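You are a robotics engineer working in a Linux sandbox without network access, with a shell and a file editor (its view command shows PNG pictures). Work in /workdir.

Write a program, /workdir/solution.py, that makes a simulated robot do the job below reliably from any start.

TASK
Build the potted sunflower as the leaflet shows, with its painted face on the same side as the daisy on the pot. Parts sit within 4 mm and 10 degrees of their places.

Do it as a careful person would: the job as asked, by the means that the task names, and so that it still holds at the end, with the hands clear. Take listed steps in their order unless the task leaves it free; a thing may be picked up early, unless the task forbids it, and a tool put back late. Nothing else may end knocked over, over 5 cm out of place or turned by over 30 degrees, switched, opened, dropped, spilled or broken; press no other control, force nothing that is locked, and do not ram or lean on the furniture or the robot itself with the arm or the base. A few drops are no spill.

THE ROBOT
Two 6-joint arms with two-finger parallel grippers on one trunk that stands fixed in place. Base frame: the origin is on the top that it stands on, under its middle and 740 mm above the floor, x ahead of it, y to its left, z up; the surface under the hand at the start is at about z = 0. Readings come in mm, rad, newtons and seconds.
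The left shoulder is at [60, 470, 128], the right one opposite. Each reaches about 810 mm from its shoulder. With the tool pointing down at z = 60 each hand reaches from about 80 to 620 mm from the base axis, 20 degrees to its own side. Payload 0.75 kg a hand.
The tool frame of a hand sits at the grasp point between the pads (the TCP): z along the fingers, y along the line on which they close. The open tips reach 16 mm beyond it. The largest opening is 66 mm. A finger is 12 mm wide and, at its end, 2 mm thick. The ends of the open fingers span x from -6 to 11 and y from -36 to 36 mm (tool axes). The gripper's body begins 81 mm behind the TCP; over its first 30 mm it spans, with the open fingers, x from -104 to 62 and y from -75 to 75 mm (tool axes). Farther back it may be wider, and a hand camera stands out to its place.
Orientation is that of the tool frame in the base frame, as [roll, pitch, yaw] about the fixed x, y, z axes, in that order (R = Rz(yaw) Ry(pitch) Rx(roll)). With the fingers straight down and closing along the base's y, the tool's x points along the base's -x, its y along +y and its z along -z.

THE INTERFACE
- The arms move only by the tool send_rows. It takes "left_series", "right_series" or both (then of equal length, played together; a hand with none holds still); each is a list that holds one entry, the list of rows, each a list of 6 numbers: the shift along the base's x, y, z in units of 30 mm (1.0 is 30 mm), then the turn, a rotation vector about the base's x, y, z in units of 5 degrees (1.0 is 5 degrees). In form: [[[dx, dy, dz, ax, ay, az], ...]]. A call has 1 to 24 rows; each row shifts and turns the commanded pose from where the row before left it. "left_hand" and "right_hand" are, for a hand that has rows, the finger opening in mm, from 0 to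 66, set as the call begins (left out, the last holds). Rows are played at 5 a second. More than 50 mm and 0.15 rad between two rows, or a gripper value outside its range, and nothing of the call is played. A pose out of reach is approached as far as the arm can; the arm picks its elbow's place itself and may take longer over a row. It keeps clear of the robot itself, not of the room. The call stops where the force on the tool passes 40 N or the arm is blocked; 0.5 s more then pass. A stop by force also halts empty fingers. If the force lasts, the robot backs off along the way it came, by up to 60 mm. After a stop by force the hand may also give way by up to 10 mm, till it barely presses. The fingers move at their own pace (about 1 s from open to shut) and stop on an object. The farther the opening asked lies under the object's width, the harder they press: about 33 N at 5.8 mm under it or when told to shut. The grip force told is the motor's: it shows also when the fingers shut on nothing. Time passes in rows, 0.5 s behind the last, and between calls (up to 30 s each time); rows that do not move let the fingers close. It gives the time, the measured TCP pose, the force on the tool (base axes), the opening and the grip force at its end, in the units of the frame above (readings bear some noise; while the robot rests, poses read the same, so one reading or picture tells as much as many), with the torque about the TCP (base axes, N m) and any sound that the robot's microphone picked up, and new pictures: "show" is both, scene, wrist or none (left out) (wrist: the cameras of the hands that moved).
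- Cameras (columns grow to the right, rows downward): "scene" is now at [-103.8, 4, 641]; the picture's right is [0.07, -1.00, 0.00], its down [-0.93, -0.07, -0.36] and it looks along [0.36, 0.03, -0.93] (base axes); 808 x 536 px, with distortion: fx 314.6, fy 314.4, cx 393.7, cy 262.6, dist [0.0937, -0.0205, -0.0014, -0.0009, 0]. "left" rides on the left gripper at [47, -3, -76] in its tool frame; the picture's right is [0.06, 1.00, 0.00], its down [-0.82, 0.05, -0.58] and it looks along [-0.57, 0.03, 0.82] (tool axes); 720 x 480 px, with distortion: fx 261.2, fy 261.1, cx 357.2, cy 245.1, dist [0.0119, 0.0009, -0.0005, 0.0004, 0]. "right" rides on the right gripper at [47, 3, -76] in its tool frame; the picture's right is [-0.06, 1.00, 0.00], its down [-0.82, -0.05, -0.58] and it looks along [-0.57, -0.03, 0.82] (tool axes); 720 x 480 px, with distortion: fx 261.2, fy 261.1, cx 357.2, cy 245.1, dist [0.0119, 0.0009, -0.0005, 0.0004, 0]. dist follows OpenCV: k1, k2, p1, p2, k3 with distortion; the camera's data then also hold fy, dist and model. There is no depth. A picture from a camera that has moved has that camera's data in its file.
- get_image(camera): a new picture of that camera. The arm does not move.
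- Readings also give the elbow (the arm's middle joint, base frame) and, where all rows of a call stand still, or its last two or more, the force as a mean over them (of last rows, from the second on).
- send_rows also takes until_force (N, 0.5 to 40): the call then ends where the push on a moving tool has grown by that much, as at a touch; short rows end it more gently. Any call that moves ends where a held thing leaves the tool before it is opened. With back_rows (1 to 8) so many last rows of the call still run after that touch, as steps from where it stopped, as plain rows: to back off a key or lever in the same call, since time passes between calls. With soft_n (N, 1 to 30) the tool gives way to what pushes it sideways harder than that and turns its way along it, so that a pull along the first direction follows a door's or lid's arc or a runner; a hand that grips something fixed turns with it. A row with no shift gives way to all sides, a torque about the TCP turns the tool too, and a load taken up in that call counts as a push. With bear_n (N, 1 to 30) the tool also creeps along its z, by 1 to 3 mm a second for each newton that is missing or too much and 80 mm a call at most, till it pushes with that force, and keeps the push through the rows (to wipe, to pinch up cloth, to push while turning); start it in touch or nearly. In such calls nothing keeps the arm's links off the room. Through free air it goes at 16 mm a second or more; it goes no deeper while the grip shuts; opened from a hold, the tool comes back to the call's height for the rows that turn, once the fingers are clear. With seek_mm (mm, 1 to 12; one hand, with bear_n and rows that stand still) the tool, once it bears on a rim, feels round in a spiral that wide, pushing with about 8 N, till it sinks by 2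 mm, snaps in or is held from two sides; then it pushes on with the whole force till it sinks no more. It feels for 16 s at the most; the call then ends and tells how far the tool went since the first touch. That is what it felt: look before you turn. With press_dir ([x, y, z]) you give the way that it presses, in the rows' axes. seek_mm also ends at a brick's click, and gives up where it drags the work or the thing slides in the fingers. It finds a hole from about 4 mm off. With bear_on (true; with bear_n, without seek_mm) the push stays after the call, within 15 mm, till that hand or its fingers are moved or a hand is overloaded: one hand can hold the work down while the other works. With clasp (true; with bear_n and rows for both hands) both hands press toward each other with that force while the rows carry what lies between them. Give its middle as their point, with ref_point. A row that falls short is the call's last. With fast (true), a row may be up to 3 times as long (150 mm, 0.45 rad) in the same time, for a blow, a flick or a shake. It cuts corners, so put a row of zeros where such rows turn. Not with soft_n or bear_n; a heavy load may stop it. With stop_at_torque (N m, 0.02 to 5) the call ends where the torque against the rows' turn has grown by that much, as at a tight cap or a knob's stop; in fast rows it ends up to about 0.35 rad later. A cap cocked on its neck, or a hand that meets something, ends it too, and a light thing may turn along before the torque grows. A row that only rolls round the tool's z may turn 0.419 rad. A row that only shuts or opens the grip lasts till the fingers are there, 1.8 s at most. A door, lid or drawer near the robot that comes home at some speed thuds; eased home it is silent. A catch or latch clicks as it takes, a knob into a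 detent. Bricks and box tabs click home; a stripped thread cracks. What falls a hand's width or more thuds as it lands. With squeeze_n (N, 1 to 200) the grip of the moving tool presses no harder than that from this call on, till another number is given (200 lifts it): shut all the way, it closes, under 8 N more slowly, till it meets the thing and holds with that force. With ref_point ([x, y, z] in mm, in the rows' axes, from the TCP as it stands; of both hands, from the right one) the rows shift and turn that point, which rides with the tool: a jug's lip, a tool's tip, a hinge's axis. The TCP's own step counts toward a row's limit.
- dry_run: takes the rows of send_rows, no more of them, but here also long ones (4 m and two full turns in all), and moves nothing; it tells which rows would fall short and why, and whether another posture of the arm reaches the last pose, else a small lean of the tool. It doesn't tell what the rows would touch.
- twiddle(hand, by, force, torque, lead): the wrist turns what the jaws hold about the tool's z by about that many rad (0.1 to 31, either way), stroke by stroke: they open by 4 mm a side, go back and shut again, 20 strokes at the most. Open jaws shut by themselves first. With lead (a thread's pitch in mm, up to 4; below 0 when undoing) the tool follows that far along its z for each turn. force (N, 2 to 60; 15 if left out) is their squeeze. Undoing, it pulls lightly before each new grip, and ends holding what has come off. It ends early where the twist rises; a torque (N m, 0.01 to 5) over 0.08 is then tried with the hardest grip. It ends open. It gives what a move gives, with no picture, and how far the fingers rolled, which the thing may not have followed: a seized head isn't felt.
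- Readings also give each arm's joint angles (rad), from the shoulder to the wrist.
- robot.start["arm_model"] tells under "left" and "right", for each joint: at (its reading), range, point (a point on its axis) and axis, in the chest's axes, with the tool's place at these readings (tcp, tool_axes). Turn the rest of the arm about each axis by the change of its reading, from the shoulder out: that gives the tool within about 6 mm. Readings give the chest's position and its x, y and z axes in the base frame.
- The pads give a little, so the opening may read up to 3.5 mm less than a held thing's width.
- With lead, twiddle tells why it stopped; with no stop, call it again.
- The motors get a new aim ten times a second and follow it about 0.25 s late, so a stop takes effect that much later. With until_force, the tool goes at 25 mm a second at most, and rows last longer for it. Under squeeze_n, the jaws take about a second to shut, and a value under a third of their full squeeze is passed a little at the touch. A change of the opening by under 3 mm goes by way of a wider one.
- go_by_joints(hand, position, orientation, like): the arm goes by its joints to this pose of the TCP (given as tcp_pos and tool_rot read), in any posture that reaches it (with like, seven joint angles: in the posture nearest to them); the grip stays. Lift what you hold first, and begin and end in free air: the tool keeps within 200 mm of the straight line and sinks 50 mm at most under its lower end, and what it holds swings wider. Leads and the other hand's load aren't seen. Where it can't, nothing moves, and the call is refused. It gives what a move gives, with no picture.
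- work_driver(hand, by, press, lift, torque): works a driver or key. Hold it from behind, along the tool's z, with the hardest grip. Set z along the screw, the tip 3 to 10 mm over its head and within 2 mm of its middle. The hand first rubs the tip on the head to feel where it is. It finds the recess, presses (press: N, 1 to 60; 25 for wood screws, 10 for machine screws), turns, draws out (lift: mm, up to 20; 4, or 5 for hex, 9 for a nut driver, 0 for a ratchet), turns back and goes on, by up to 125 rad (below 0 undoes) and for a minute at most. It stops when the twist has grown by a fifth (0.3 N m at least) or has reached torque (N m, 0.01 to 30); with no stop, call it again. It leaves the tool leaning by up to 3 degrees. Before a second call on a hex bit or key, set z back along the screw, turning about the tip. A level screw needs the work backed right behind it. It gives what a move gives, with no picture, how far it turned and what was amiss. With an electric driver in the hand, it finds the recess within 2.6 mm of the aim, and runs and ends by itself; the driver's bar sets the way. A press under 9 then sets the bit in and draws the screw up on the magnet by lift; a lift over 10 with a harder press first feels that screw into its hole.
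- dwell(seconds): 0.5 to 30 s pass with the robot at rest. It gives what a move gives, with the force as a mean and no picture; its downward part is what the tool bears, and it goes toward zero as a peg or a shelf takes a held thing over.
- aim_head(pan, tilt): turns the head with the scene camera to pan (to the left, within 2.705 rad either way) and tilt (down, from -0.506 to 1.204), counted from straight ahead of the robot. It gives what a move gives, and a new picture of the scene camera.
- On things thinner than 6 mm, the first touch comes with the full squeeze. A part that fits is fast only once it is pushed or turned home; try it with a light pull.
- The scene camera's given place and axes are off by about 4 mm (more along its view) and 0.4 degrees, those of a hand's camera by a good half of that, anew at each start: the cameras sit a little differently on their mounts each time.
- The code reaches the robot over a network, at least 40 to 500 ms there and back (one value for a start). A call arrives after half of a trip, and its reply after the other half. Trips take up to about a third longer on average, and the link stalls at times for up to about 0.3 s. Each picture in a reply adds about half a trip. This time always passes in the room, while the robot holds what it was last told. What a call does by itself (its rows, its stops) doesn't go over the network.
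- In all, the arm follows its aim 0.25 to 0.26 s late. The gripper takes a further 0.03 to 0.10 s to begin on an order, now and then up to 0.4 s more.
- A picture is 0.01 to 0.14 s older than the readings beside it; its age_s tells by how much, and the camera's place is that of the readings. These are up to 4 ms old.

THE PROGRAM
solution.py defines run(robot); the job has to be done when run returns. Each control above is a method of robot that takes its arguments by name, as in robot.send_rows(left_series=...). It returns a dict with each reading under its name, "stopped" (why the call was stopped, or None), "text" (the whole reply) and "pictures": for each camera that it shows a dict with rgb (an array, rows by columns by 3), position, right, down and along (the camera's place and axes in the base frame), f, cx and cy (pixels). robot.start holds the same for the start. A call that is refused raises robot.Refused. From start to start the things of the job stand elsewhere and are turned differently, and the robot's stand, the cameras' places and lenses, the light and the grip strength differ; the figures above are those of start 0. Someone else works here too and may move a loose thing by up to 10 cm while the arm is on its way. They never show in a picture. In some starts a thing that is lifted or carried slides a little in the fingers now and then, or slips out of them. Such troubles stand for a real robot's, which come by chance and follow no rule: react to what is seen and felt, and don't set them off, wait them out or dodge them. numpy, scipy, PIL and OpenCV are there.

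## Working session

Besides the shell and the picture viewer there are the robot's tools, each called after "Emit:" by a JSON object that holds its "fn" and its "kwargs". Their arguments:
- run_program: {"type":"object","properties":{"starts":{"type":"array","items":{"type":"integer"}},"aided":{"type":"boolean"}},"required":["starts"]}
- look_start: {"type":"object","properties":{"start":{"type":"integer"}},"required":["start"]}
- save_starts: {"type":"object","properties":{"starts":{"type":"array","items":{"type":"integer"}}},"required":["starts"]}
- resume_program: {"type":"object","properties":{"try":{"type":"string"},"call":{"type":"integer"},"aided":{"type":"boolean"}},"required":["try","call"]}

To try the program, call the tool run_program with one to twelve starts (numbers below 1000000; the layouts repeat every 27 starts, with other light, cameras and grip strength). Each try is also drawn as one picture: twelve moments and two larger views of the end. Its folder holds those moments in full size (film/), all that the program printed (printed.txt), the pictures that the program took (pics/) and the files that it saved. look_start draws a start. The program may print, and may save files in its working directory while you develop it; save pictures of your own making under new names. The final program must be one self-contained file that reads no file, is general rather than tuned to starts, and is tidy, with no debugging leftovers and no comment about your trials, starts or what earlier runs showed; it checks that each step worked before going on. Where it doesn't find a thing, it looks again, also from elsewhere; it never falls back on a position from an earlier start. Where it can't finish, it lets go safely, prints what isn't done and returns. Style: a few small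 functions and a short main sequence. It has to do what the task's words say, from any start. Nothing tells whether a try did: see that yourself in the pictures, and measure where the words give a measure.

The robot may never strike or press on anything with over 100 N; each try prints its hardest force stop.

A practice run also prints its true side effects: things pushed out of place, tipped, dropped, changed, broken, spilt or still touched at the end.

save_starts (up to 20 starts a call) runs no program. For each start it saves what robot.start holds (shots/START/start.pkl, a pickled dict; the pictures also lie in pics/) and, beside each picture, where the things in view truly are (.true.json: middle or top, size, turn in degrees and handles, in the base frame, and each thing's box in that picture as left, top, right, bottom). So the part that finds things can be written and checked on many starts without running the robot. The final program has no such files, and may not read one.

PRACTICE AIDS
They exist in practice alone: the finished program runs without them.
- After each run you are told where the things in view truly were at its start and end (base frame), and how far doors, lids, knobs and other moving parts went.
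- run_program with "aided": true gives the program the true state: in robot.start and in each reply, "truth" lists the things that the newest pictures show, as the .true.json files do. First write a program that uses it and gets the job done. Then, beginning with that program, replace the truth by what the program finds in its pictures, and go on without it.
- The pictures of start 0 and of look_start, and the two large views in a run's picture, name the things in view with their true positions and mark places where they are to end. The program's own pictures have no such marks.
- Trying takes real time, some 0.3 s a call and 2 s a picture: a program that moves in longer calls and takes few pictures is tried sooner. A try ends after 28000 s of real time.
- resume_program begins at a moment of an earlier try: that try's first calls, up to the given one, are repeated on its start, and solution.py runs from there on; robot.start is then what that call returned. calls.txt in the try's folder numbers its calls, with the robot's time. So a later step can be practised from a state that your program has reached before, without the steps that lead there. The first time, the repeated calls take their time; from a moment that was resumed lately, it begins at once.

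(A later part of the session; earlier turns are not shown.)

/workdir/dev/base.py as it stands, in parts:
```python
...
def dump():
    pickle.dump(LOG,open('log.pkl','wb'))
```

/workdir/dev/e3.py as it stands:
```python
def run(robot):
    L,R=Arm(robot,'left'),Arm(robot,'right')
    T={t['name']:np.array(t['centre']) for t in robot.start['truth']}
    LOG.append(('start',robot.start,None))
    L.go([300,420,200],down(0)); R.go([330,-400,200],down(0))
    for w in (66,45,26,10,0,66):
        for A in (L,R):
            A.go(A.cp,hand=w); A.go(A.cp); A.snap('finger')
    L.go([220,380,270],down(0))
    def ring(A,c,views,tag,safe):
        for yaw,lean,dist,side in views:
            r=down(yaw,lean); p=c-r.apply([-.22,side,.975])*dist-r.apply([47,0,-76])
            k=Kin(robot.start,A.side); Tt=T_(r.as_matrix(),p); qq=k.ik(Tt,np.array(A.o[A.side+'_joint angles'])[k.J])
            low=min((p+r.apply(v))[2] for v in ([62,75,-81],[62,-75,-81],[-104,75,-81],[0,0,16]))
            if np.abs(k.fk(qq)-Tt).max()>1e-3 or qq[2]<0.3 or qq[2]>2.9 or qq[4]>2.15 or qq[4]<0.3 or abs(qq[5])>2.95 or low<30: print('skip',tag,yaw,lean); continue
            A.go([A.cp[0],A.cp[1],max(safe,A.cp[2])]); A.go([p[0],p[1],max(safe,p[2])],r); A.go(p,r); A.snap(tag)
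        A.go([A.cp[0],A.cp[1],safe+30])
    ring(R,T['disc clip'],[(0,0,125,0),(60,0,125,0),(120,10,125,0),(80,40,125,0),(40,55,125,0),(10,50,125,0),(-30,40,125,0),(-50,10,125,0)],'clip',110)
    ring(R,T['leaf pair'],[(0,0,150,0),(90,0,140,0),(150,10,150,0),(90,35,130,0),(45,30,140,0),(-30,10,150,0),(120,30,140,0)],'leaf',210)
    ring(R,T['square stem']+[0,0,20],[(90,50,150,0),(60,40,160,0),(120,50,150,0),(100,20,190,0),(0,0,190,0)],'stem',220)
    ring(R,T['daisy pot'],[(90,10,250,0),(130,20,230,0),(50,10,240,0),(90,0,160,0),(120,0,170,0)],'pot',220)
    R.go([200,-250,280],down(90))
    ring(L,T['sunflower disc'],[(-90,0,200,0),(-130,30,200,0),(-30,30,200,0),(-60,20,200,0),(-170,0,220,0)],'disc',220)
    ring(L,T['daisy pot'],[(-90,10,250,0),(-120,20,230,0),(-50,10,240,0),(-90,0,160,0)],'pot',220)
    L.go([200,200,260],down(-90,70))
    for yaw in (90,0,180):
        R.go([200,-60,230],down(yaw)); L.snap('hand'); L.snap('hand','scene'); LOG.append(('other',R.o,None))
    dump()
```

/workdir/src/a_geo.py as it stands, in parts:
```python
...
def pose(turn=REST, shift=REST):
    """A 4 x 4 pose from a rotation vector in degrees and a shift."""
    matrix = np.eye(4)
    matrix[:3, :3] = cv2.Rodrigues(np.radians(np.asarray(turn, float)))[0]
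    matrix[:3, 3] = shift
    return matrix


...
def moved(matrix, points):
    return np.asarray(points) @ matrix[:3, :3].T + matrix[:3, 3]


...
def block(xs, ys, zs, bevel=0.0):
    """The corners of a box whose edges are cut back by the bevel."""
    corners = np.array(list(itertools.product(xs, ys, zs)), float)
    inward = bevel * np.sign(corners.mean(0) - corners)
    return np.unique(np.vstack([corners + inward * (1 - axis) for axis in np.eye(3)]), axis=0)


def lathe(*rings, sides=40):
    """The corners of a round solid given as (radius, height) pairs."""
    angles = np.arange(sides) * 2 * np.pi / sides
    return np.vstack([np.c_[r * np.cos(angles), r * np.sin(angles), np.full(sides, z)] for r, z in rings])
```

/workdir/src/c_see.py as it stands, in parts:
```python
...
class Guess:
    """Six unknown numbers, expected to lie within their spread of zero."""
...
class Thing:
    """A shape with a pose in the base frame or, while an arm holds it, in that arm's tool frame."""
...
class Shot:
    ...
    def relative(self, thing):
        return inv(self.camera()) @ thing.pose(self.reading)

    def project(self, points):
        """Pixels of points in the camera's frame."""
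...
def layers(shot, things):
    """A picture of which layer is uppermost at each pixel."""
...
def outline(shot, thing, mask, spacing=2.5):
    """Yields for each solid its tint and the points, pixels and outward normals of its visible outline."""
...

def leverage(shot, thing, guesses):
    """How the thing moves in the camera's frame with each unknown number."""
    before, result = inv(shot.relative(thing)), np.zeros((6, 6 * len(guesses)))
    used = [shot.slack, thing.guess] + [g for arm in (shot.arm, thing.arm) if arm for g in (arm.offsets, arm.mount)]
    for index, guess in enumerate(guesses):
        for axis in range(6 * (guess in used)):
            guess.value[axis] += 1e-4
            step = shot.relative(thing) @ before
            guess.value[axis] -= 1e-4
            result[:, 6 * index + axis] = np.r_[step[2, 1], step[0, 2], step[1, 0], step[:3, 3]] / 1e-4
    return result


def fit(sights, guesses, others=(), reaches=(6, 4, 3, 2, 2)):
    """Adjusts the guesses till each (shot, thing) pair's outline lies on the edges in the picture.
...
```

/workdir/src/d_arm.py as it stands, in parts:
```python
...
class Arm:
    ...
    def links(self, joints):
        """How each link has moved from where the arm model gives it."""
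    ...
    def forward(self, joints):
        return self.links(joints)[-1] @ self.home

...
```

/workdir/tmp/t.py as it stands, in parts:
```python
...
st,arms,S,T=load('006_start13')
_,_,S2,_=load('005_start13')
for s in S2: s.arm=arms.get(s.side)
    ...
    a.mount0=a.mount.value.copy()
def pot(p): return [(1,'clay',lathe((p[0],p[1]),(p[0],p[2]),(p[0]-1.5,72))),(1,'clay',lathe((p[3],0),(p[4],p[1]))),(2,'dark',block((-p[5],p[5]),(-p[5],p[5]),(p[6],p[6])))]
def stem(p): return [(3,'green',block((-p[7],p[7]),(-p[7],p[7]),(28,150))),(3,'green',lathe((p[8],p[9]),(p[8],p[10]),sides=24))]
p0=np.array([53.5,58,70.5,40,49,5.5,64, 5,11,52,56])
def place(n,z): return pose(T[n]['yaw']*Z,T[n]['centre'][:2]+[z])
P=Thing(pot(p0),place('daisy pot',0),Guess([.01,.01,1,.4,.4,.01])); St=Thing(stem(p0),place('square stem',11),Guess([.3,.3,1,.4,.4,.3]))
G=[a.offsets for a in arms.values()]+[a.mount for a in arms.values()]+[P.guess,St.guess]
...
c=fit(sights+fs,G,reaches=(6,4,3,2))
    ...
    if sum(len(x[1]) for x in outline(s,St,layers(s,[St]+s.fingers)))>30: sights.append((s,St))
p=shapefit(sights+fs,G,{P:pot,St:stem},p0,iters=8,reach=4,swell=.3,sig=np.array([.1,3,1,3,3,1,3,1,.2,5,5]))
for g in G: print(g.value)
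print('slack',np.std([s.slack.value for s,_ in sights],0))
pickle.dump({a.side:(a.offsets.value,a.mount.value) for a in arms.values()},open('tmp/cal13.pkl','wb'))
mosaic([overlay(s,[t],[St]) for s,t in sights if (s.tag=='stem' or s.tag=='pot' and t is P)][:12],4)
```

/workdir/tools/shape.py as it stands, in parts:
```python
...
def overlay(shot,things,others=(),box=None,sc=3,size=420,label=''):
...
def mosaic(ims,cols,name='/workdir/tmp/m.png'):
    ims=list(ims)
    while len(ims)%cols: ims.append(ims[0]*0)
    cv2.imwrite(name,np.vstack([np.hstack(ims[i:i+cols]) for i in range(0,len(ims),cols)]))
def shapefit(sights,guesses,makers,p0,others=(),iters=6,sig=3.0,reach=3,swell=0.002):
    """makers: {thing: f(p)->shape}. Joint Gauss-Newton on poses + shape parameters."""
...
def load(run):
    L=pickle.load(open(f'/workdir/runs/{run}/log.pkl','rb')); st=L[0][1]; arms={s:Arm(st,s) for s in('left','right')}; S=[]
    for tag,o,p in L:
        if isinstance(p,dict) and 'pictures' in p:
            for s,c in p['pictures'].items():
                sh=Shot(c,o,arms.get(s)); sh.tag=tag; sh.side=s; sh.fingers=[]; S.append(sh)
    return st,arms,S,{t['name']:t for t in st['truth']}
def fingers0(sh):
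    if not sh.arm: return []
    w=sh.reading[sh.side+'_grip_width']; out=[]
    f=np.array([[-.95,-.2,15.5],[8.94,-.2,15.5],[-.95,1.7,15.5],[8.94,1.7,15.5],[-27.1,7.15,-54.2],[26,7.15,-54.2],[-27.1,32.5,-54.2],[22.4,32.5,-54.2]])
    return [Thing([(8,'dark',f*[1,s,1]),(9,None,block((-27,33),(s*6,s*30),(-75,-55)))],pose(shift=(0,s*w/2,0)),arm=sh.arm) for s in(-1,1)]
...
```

View /workdir/tmp/m.png

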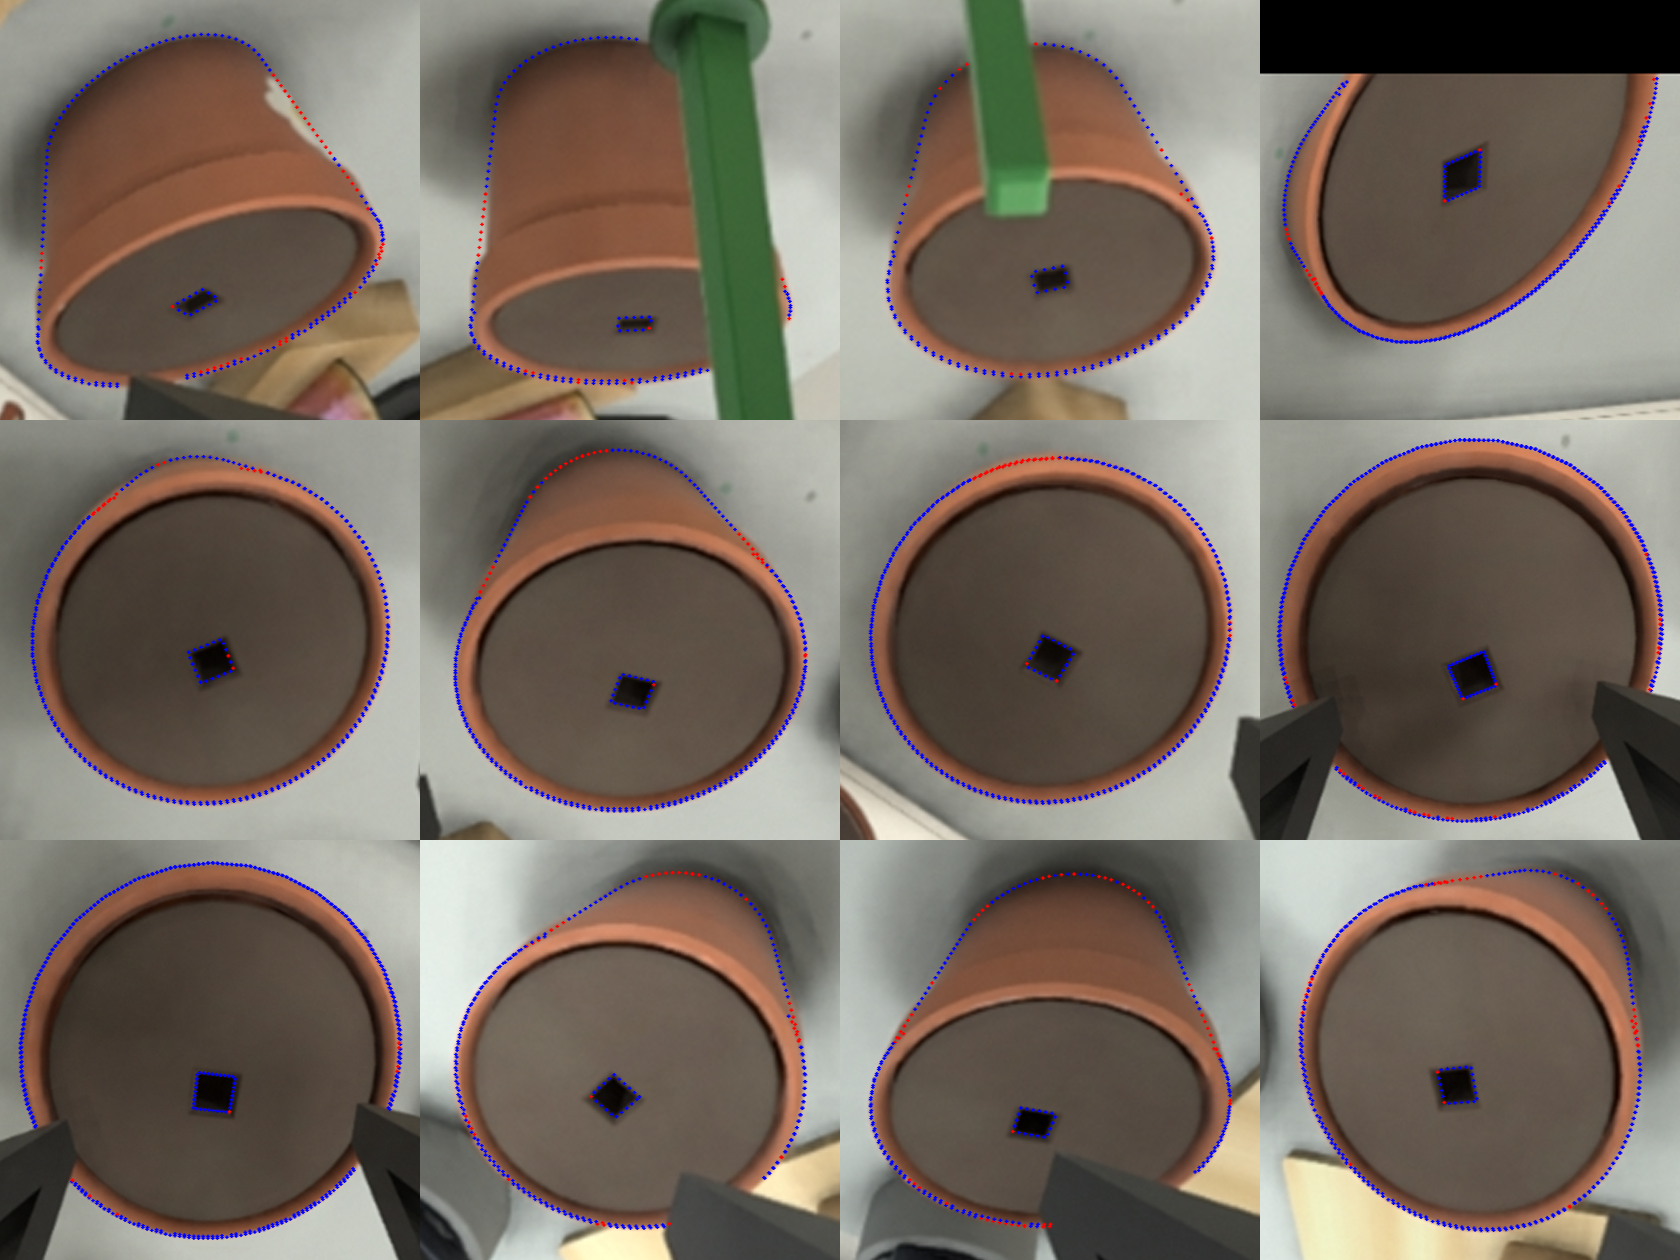

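```bash
cd /workdir; python3 - <<'E'
s=open('tmp/t.py').read()
a=s.index("def pot(p)"); b=s.index("def stem(p)")
s=s[:a]+"def pot(p): return [(1,'clay',lathe((p[11],p[1]),(p[0],p[2]),(p[0]-1.3,p[2]+1.5),sides=48)),(1,'clay',lathe((p[3]-1,0),(p[3],1.5),(p[4],58))),(2,'dark',block((-p[5],p[5]),(-p[5],p[5]),(p[6],p[6])))]\n"+s[b:]
s=s.replace("p0=np.array([53.5,58,70.5,40,49,5.5,64, 5,11,52,56])","p0=np.array([53.5,56,72,39,49,5.5,70.5, 5,11,61,64,51.5])").replace("sig=np.array([.1,3,1,3,3,1,3,1,.2,5,5])","sig=np.array([1,1,1,1,1,1,1,1,.2,1,1,1])")
s=s.replace("for g in G: print(g.value)","for g in G: print(g.value)\npickle.dump([(S.index(s),s.slack.value) for s,t in sights],open('tmp/sl.pkl','wb'))")
s=s.replace("if (s.tag=='stem' or s.tag=='pot' and t is P)][:12],4)","if (s.tag=='stem' or s.tag=='pot' and t is P)][:17:2],5)")
open('tmp/cal.py','w').write(s)
E
python3 tmp/cal.py; cat > tmp/t2.py <<'E'
exec(open('tools/shape.py').read())
st,arms,S,T=load('006_start13')
for k,(o,m) in pickle.load(open('tmp/cal13.pkl','rb')).items(): arms[k].offsets.value[:]=o; arms[k].mount.value[:]=m
def place(n,z): return pose(T[n]['yaw']*Z,T[n]['centre'][:2]+[z])
# leaf: rectified views
ims=[]
F=place('leaf pair',9)
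for s in [s for s in S if s.tag=='leaf']:
    s.fingers=fingers0(s)
    t=Thing([(3,'green',block((-67,67),(-14.5,14.5),(0,31)))],F); c=s.project(moved(s.relative(t),[[0,0,15]]))[0]
    ims.append(overlay(s,[],box=(c[0]-150,c[1]-150,300),size=480))
mosaic(ims[:7],4,'tmp/m2.png')
E
python3 tmp/t2.py
```

```text
[ 0.03  0.16  0.27 -2.49 -1.53  0.75]
[ 0.17 -0.06 -0.02  0.52 -1.77 -2.07]
p [53.36 58.88 75.09 38.61 49.22  5.58 72.11  4.97 11.05 61.98 63.68 51.69] swell -0.2 med px 0.194 n 13626
[-1.18  0.22 -0.56  2.37  1.25  4.81]
[-1.22 -0.6   0.17  2.    1.13  3.1 ]
[ 0.04  0.26  0.25 -2.9  -0.8   0.63]
[-0.11 -0.09  0.08  0.45 -2.11 -2.11]
[ 0.   -0.01 -0.15  0.34  0.66  0.  ]
[ 0.13 -0.01  0.07  0.14 -1.81 -0.33]
slack [0.04 0.05 0.05 0.23 0.16 0.29]
```

View /workdir/tmp/m.png

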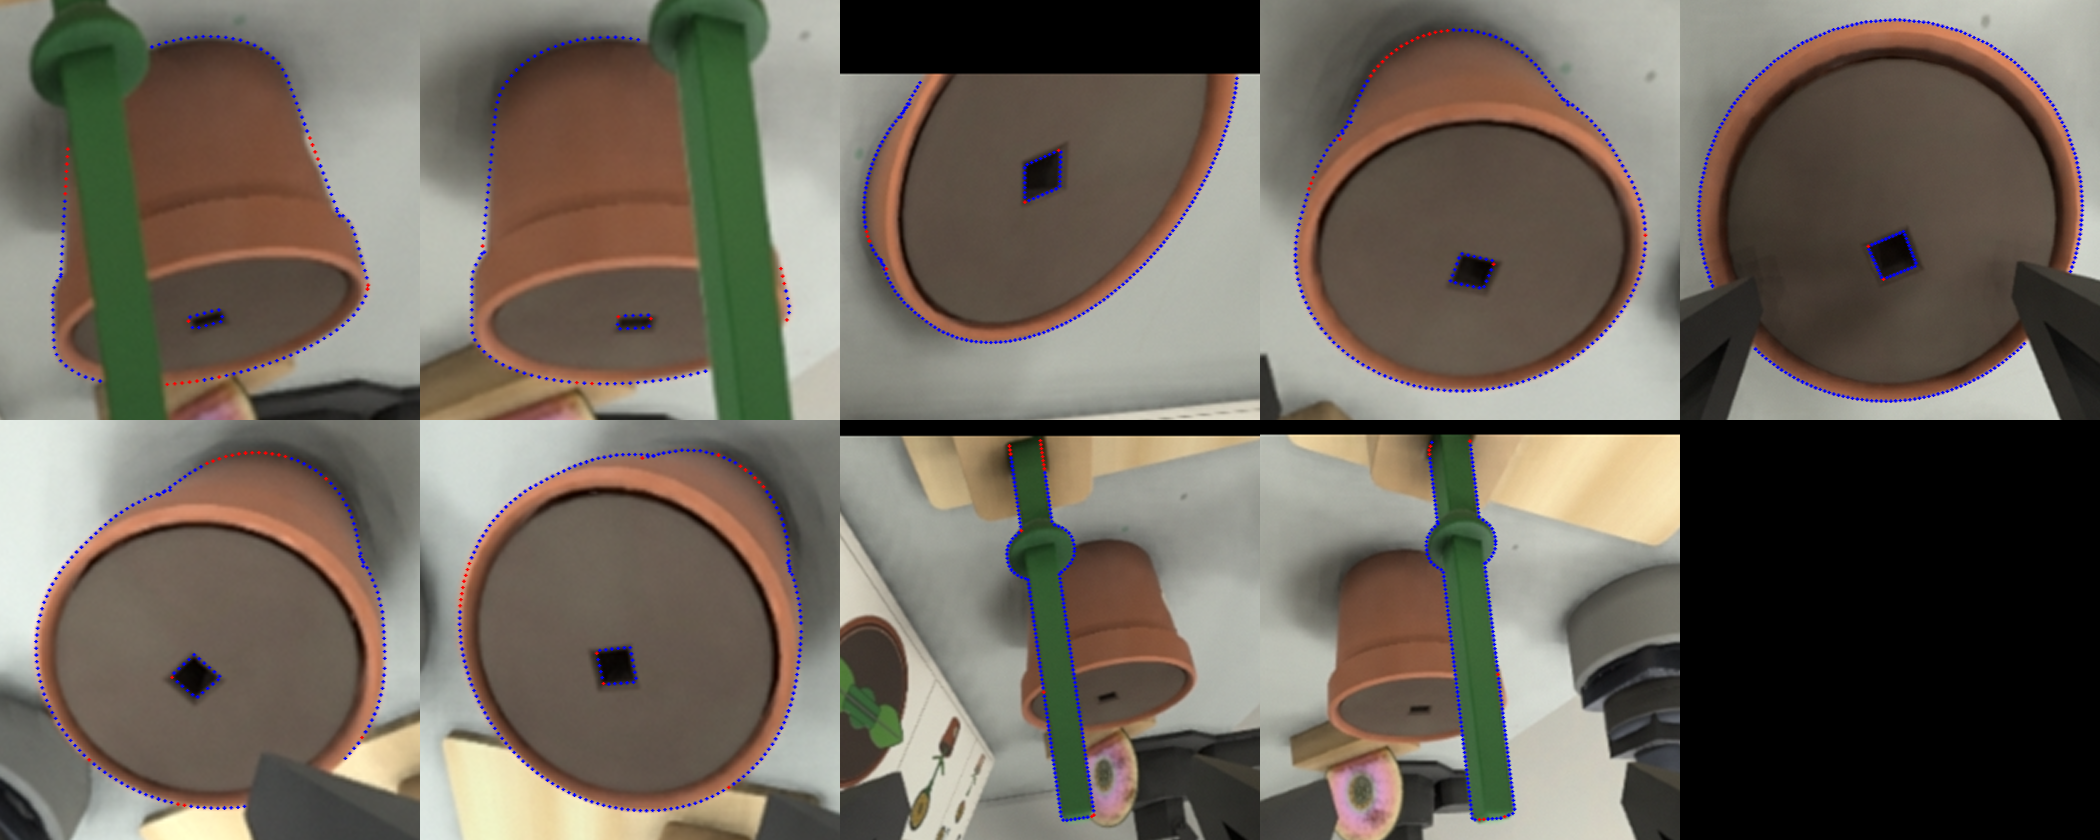

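View /workdir/tmp/m2.png

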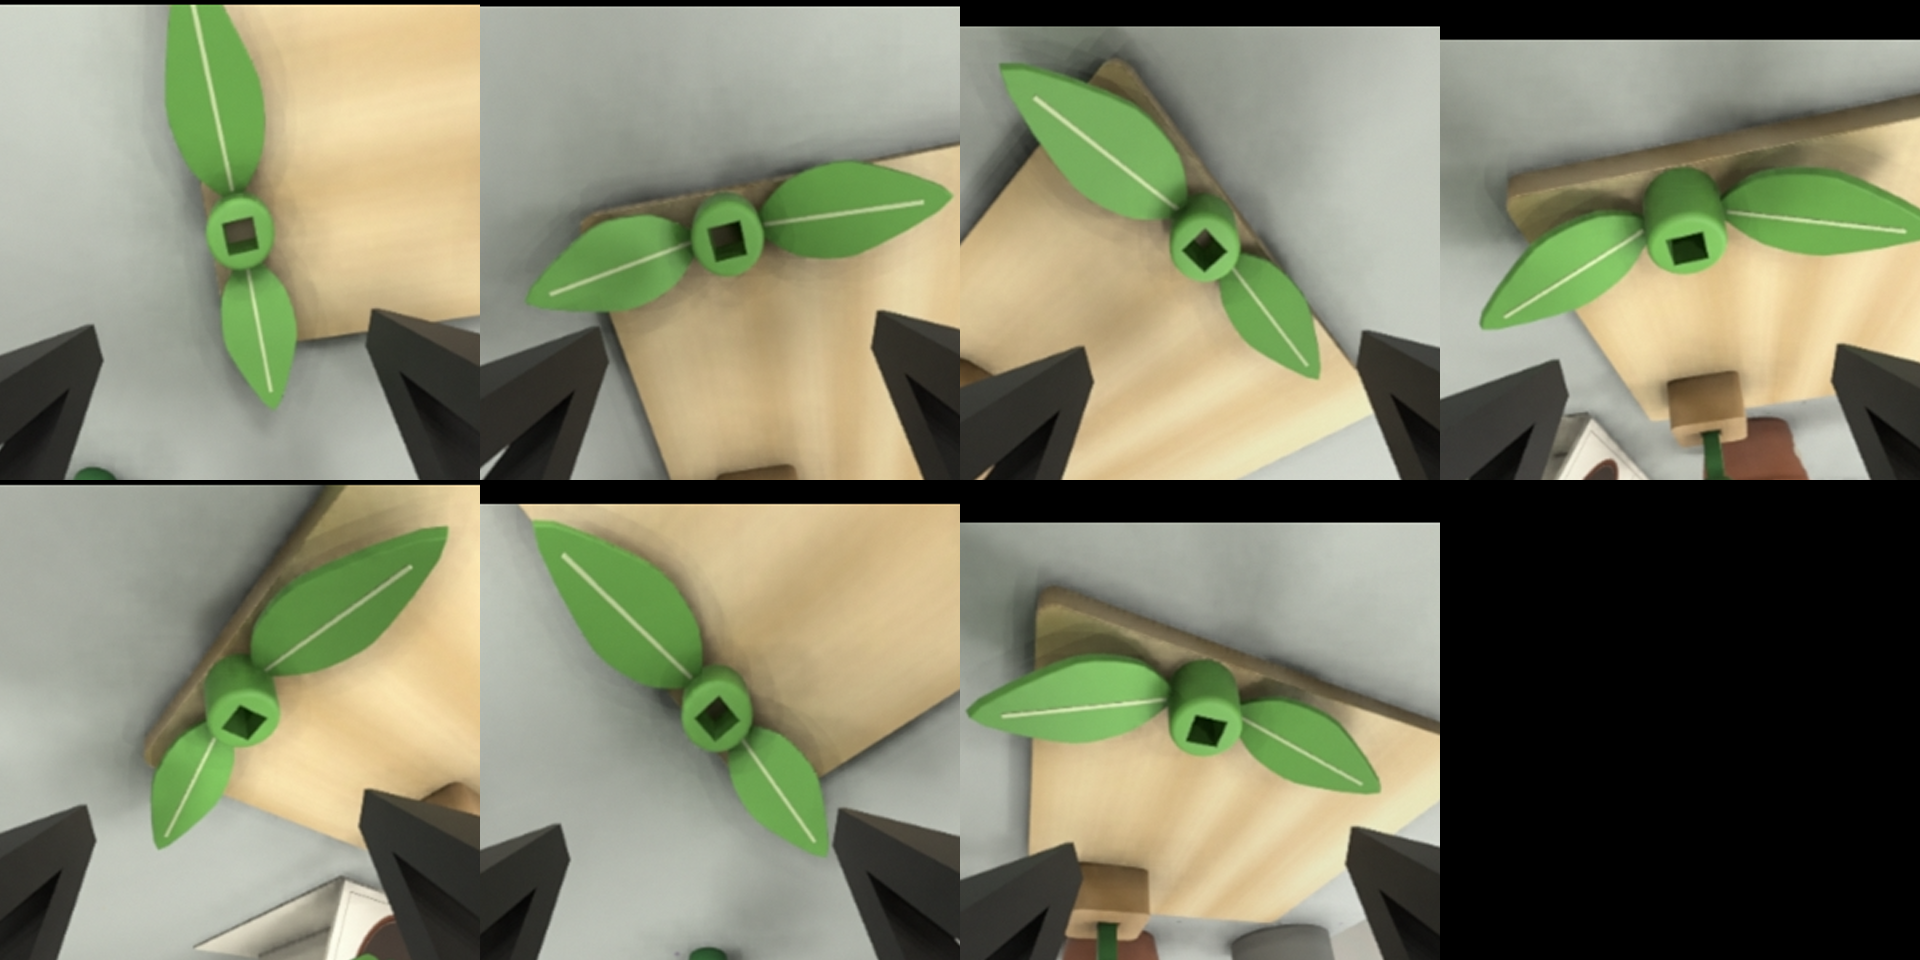

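```bash
cd /workdir; cat > tmp/t2.py <<'E'
exec(open('tools/shape.py').read())
st,arms,S,T=load('006_start13')
_,_,S2,_=load('005_start13')
for s in S2: s.arm=arms.get(s.side)
S=[s for s in S+S2 if s.arm]
for k,(o,m) in pickle.load(open('tmp/cal13.pkl','rb')).items(): arms[k].offsets.value[:]=o; arms[k].mount.value[:]=m
for s in S: s.fingers=fingers0(s)
def place(n,z): return pose(T[n]['yaw']*Z,T[n]['centre'][:2]+[z])
def pot(p): return [(1,'clay',lathe((p[11],p[1]),(p[0],p[2]),(p[0]-1.3,p[2]+1.5),sides=48)),(1,'clay',lathe((p[3]-1,0),(p[3],1.5),(p[4],58))),(2,'dark',block((-p[5],p[5]),(-p[5],p[5]),(p[6],p[6])))]
def stem(p): return [(3,'green',block((-p[7],p[7]),(-p[7],p[7]),(28,150))),(3,'green',lathe((p[8],p[9]),(p[8],p[10]),sides=24))]
U=np.array([0,.05,.13,.25,.4,.55,.7,.85,1])
def leaf(p):
    r,h,x1,z0,z1,th,hw=p[:7]; w=p[7:16]
    b=np.array([[11+(x1-11)*u-d*.39,s*k,z0+(z1-z0)*u+d*.92] for u,k in zip(U,w) for s in(-1,1) for d in(-th/2,th/2)])
    return [(3,'green',lathe((r-1.2,0),(r,1.2),(r,h-1.2),(r-1.2,h),sides=24)),(3,'green',b),(3,'green',b*[-1,1,1]),(4,'dark',block((-hw,hw),(-hw,hw),(h,h)))]
def clip(p):
    r,h,a,t,z0,z1,s,bv=p
    return [(3,'green',lathe((r-1.2,0),(r,1.2),(r,h-1.2),(r-1.2,h),sides=24)),(3,'green',block((-a,a),(s,t),(z0,z1),bv)),(3,'green',block((-a,a),(-t,-s),(z0,z1),bv))]
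pl=np.array([12,20,66.5,8,30,2.5,5.5,2.5,7,11,13.5,14.5,13,10,6,1]); pc=np.array([13,22,20,7,21,41,1.2,1.])
Lf=Thing(leaf(pl),place('leaf pair',9),Guess([.01,.01,1,.4,.4,.3])); C=Thing(clip(pc),place('disc clip',0),Guess([.01,.01,1,.4,.4,.3]))
SL=[(s,Lf) for s in S if s.tag=='leaf']; SC=[(s,C) for s in S if s.tag=='clip']
Lf.guess.spread[3:]=3;C.guess.spread[3:]=4
fit(SL,[Lf.guess],reaches=(8,6,4,3)); fit(SC,[C.guess],reaches=(10,6,4,3)); print(Lf.guess.value,C.guess.value)
pl=shapefit(SL,[Lf.guess],{Lf:leaf},pl,sig=1.,reach=4,swell=.1); pc=shapefit(SC,[C.guess],{C:clip},pc,sig=np.array([1,2,1,1,2,.05,.1,.3]),reach=4,swell=.1); print(Lf.guess.value,C.guess.value)
p0=np.array([53.36,58.88,75.09,38.61,49.22,5.58,72.11,4.97,11.05,61.98,63.68,51.69])
P=Thing(pot(p0),place('daisy pot',0),Guess([.01,.01,1,.4,.4,.01])); St=Thing(stem(p0),place('square stem',11),Guess([.3,.3,1,3,3,3]))
sights=[]
for i,v in dict(pickle.load(open('tmp/sl.pkl','rb'))).items():
    s=S[i]; s.slack.value[:]=v
    if s.side=='right':
        for t in (P,St):
            if sum(len(x[1]) for x in outline(s,t,layers(s,[t]+s.fingers)))>30: sights.append((s,t))
A=arms['right']; A.sag=Guess([.001,1,1,.001,1,.001])
def true(joints):
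    l=A.links(joints); tip=(l[-1]@A.home)[:3,3]; w=moved(l[4],A.points[4]); g=np.zeros(6)
    for j,c in((1,w),(2,w),(4,tip)): g[j]=np.cross(l[j][:3,:3]@A.axes[j],c-moved(l[j],A.points[j]))[2]/-400
    return A.forward(joints+np.radians(A.offsets.value+A.sag.value*g))
A.true=true
src=open('src/c_see.py').read(); exec(src[src.index('def leverage'):src.index('def fit')].replace('arm.mount)','arm.mount,A.sag)'))
fs=[(s,f) for s in S if s.tag=='finger' and s.side=='right' for f in s.fingers][:2]
for G in([],[A.sag]):
    G=G+[A.offsets,A.mount,P.guess,St.guess,Lf.guess,C.guess]
    p=shapefit(sights+fs+SL+SC,G,{P:pot,St:stem},p0,iters=4,reach=3,swell=.1,sig=np.array([1,2,2,1,1,1,2,1,.2,1,1,1]))
    for g in G: print(g.value)
    print('slack',np.std([s.slack.value for s,_ in sights+SL+SC],0))
mosaic([overlay(s,[t],size=380) for s,t in SL[1:6]+SC[1:]],5)
E
time python3 tmp/t2.py
```

```text
[-0.   -0.   -0.16  2.3   0.29  1.09] [-0.   -0.   -1.04  1.71 -2.1   2.61]
p [11.9  18.9  65.91  5.89 30.12  2.49  5.37  2.01  5.06  9.18 12.75 14.35 13.96 10.57  6.64  1.27] swell -0.04 med px 0.151 n 1973
p [12.71 19.69 19.39  7.7  18.95 41.11  1.13  1.38] swell 0.21 med px 0.235 n 795
[-0.    0.   -0.17  2.07 -0.24 -0.32] [ 0.   -0.   -0.98  1.93 -2.55  3.58]
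p [53.08 58.57 74.6  38.86 48.27  5.45 71.56  4.91 10.92 62.22 63.93 51.54] swell -0.04 med px 0.174 n 11421
[-1.15 -0.6   0.26  2.02  1.14  3.18]
[-0.15 -0.08  0.08  0.48 -2.29 -1.79]
[ 0.01 -0.   -0.53  0.52 -0.23 -0.  ]
[ 0.04 -0.06  0.19  0.38 -2.82 -1.09]
[ 0.    0.   -0.22  2.77 -0.17 -0.99]
[-0.   -0.   -1.01  1.94 -3.34  3.62]
slack [0.06 0.05 0.06 0.29 0.24 0.26]
p [53.12 58.6  74.63 38.86 48.28  5.46 71.62  4.91 10.92 62.18 63.88 51.55] swell -0.04 med px 0.171 n 11428
[ 0.    0.02 -0.29  0.   -0.46  0.  ]
[-1.16 -0.61  0.46  2.03  1.15  3.17]
[-0.14 -0.08  0.08  0.46 -2.23 -1.94]
[ 0.01 -0.   -0.59  0.52 -0.24  0.  ]
[ 0.02 -0.06  0.15  0.4  -2.81 -1.03]
[-0.    0.   -0.23  2.87 -0.04 -0.92]
[-0.   -0.   -1.01  2.15 -3.56  3.64]
slack [0.05 0.05 0.05 0.27 0.24 0.25]
real	1m18.091s
user	1m14.089s
sys	0m2.379s
```

View /workdir/tmp/m.png

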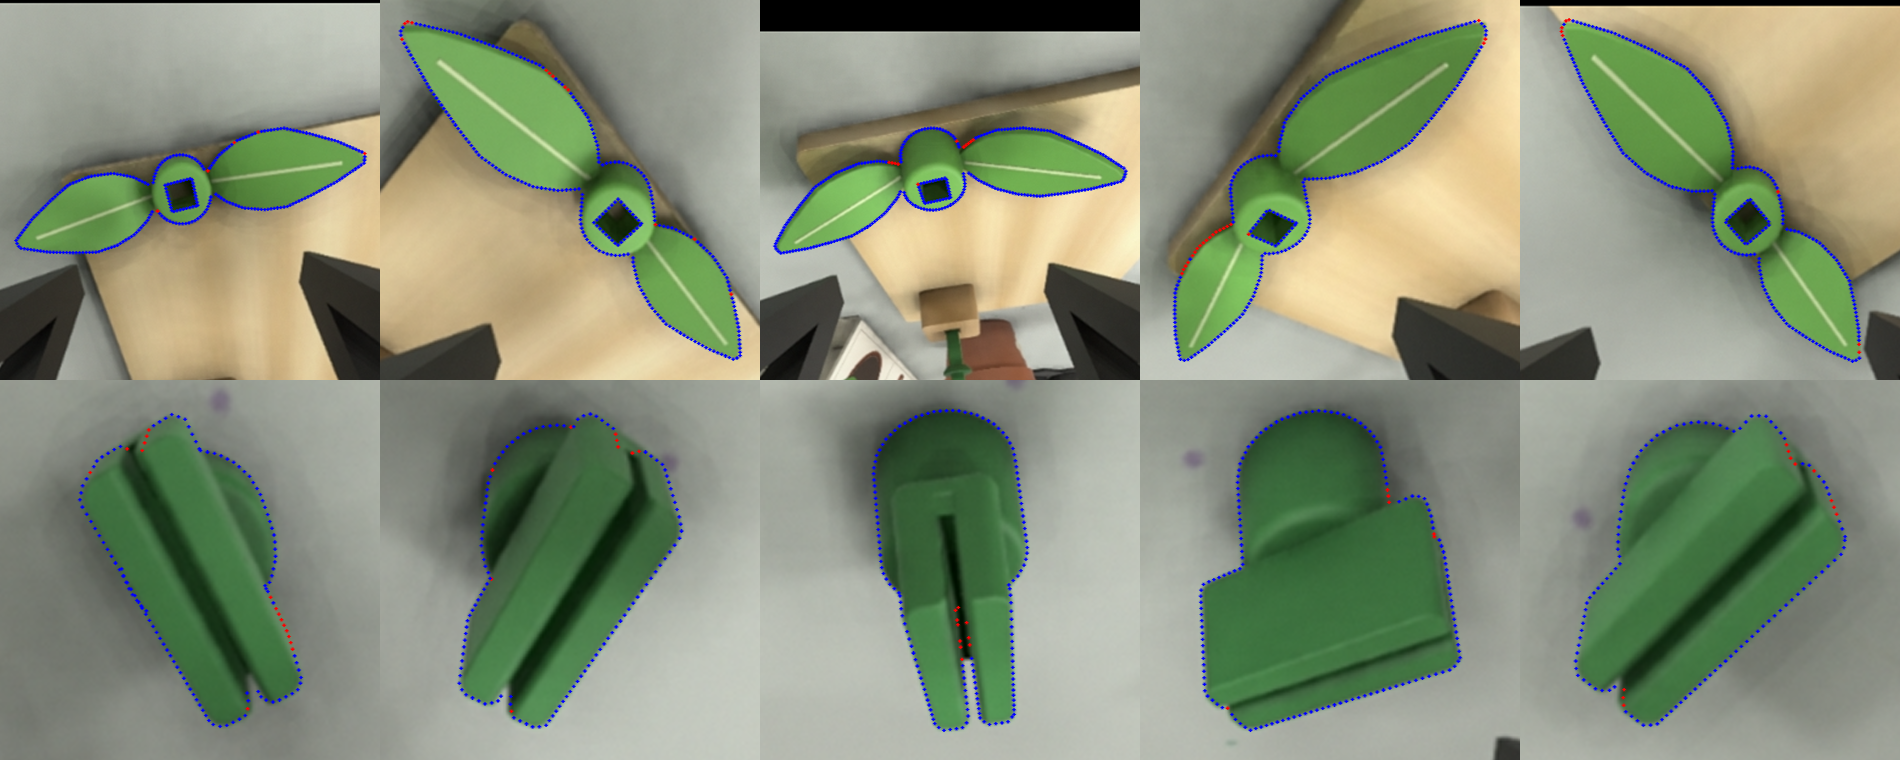

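```bash
cd /workdir; ls -la . src tools dev tmp runs | head -150
```

```text
.:
total 52
drwxr-xr-x 10 agent agent 4096 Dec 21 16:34 .
drwxr-xr-x 22 root  root  4096 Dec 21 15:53 ..
drwxr-xr-x  2 agent agent 4096 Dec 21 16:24 dev
drwxr-xr-x  2 agent agent 4096 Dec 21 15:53 pics
drwxr-xr-x  7 agent agent 4096 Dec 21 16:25 runs
drwxr-xr-x 29 agent agent 4096 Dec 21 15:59 shots
-rw-r--r--  1 agent agent 4898 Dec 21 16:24 solution.py
drwxr-xr-x  2 agent agent 4096 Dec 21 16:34 src
drwxr-xr-x  3 agent agent 4096 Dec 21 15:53 start0
drwxr-xr-x  2 agent agent 4096 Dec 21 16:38 tmp
drwxr-xr-x  2 agent agent 4096 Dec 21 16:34 tools

dev:
total 28
drwxr-xr-x  2 agent agent 4096 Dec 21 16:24 .
drwxr-xr-x 10 agent agent 4096 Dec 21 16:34 ..
-rw-r--r--  1 agent agent 1620 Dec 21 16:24 base.py
-rw-r--r--  1 agent agent 1246 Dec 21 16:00 e1.py
-rw-r--r--  1 agent agent 1520 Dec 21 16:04 e2.py
-rw-r--r--  1 agent agent 2039 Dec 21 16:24 e3.py
-rw-r--r--  1 agent agent 1239 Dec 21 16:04 kin.py

runs:
total 28
drwxr-xr-x  7 agent agent 4096 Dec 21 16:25 .
drwxr-xr-x 10 agent agent 4096 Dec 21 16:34 ..
drwxr-xr-x  3 agent agent 4096 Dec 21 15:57 002_start1
drwxr-xr-x  4 agent agent 4096 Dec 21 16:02 004_start2
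drwxr-xr-x  4 agent agent 4096 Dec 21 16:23 005_start13
drwxr-xr-x  4 agent agent 4096 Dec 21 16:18 005_start8
drwxr-xr-x  4 agent agent 4096 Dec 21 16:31 006_start13

src:
total 28
drwxr-xr-x  2 agent agent 4096 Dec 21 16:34 .
drwxr-xr-x 10 agent agent 4096 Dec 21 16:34 ..
-rw-r--r--  1 agent agent 2188 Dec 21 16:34 a_geo.py
-rw-r--r--  1 agent agent 9799 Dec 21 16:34 c_see.py
-rw-r--r--  1 agent agent 1804 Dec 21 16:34 d_arm.py

tmp:
total 13404
drwxr-xr-x  2 agent agent    4096 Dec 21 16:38 .
drwxr-xr-x 10 agent agent    4096 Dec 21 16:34 ..
-rw-r--r--  1 agent agent    2280 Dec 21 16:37 cal.py
-rw-r--r--  1 agent agent     453 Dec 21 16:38 cal13.pkl
-rw-r--r--  1 agent agent 1430261 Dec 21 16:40 m.png
-rw-r--r--  1 agent agent 1525509 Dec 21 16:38 m2.png
-rw-r--r--  1 agent agent 3604618 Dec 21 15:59 ov0.png
-rw-r--r--  1 agent agent 3552203 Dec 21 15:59 ov1.png
-rw-r--r--  1 agent agent 3564434 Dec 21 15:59 ov2.png
-rw-r--r--  1 agent agent    6096 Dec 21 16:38 sl.pkl
-rw-r--r--  1 agent agent    2161 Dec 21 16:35 t.py
-rw-r--r--  1 agent agent    3363 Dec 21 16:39 t2.py

tools:
total 32
drwxr-xr-x  2 agent agent 4096 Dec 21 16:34 .
drwxr-xr-x 10 agent agent 4096 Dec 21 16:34 ..
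-rw-r--r--  1 agent agent 1639 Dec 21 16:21 fitkin.py
-rw-r--r--  1 agent agent  736 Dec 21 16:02 mosaic.py
-rw-r--r--  1 agent agent  972 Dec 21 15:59 overview.py
-rw-r--r--  1 agent agent 3997 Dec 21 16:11 sfm.py
-rw-r--r--  1 agent agent 4511 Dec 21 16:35 shape.py
```

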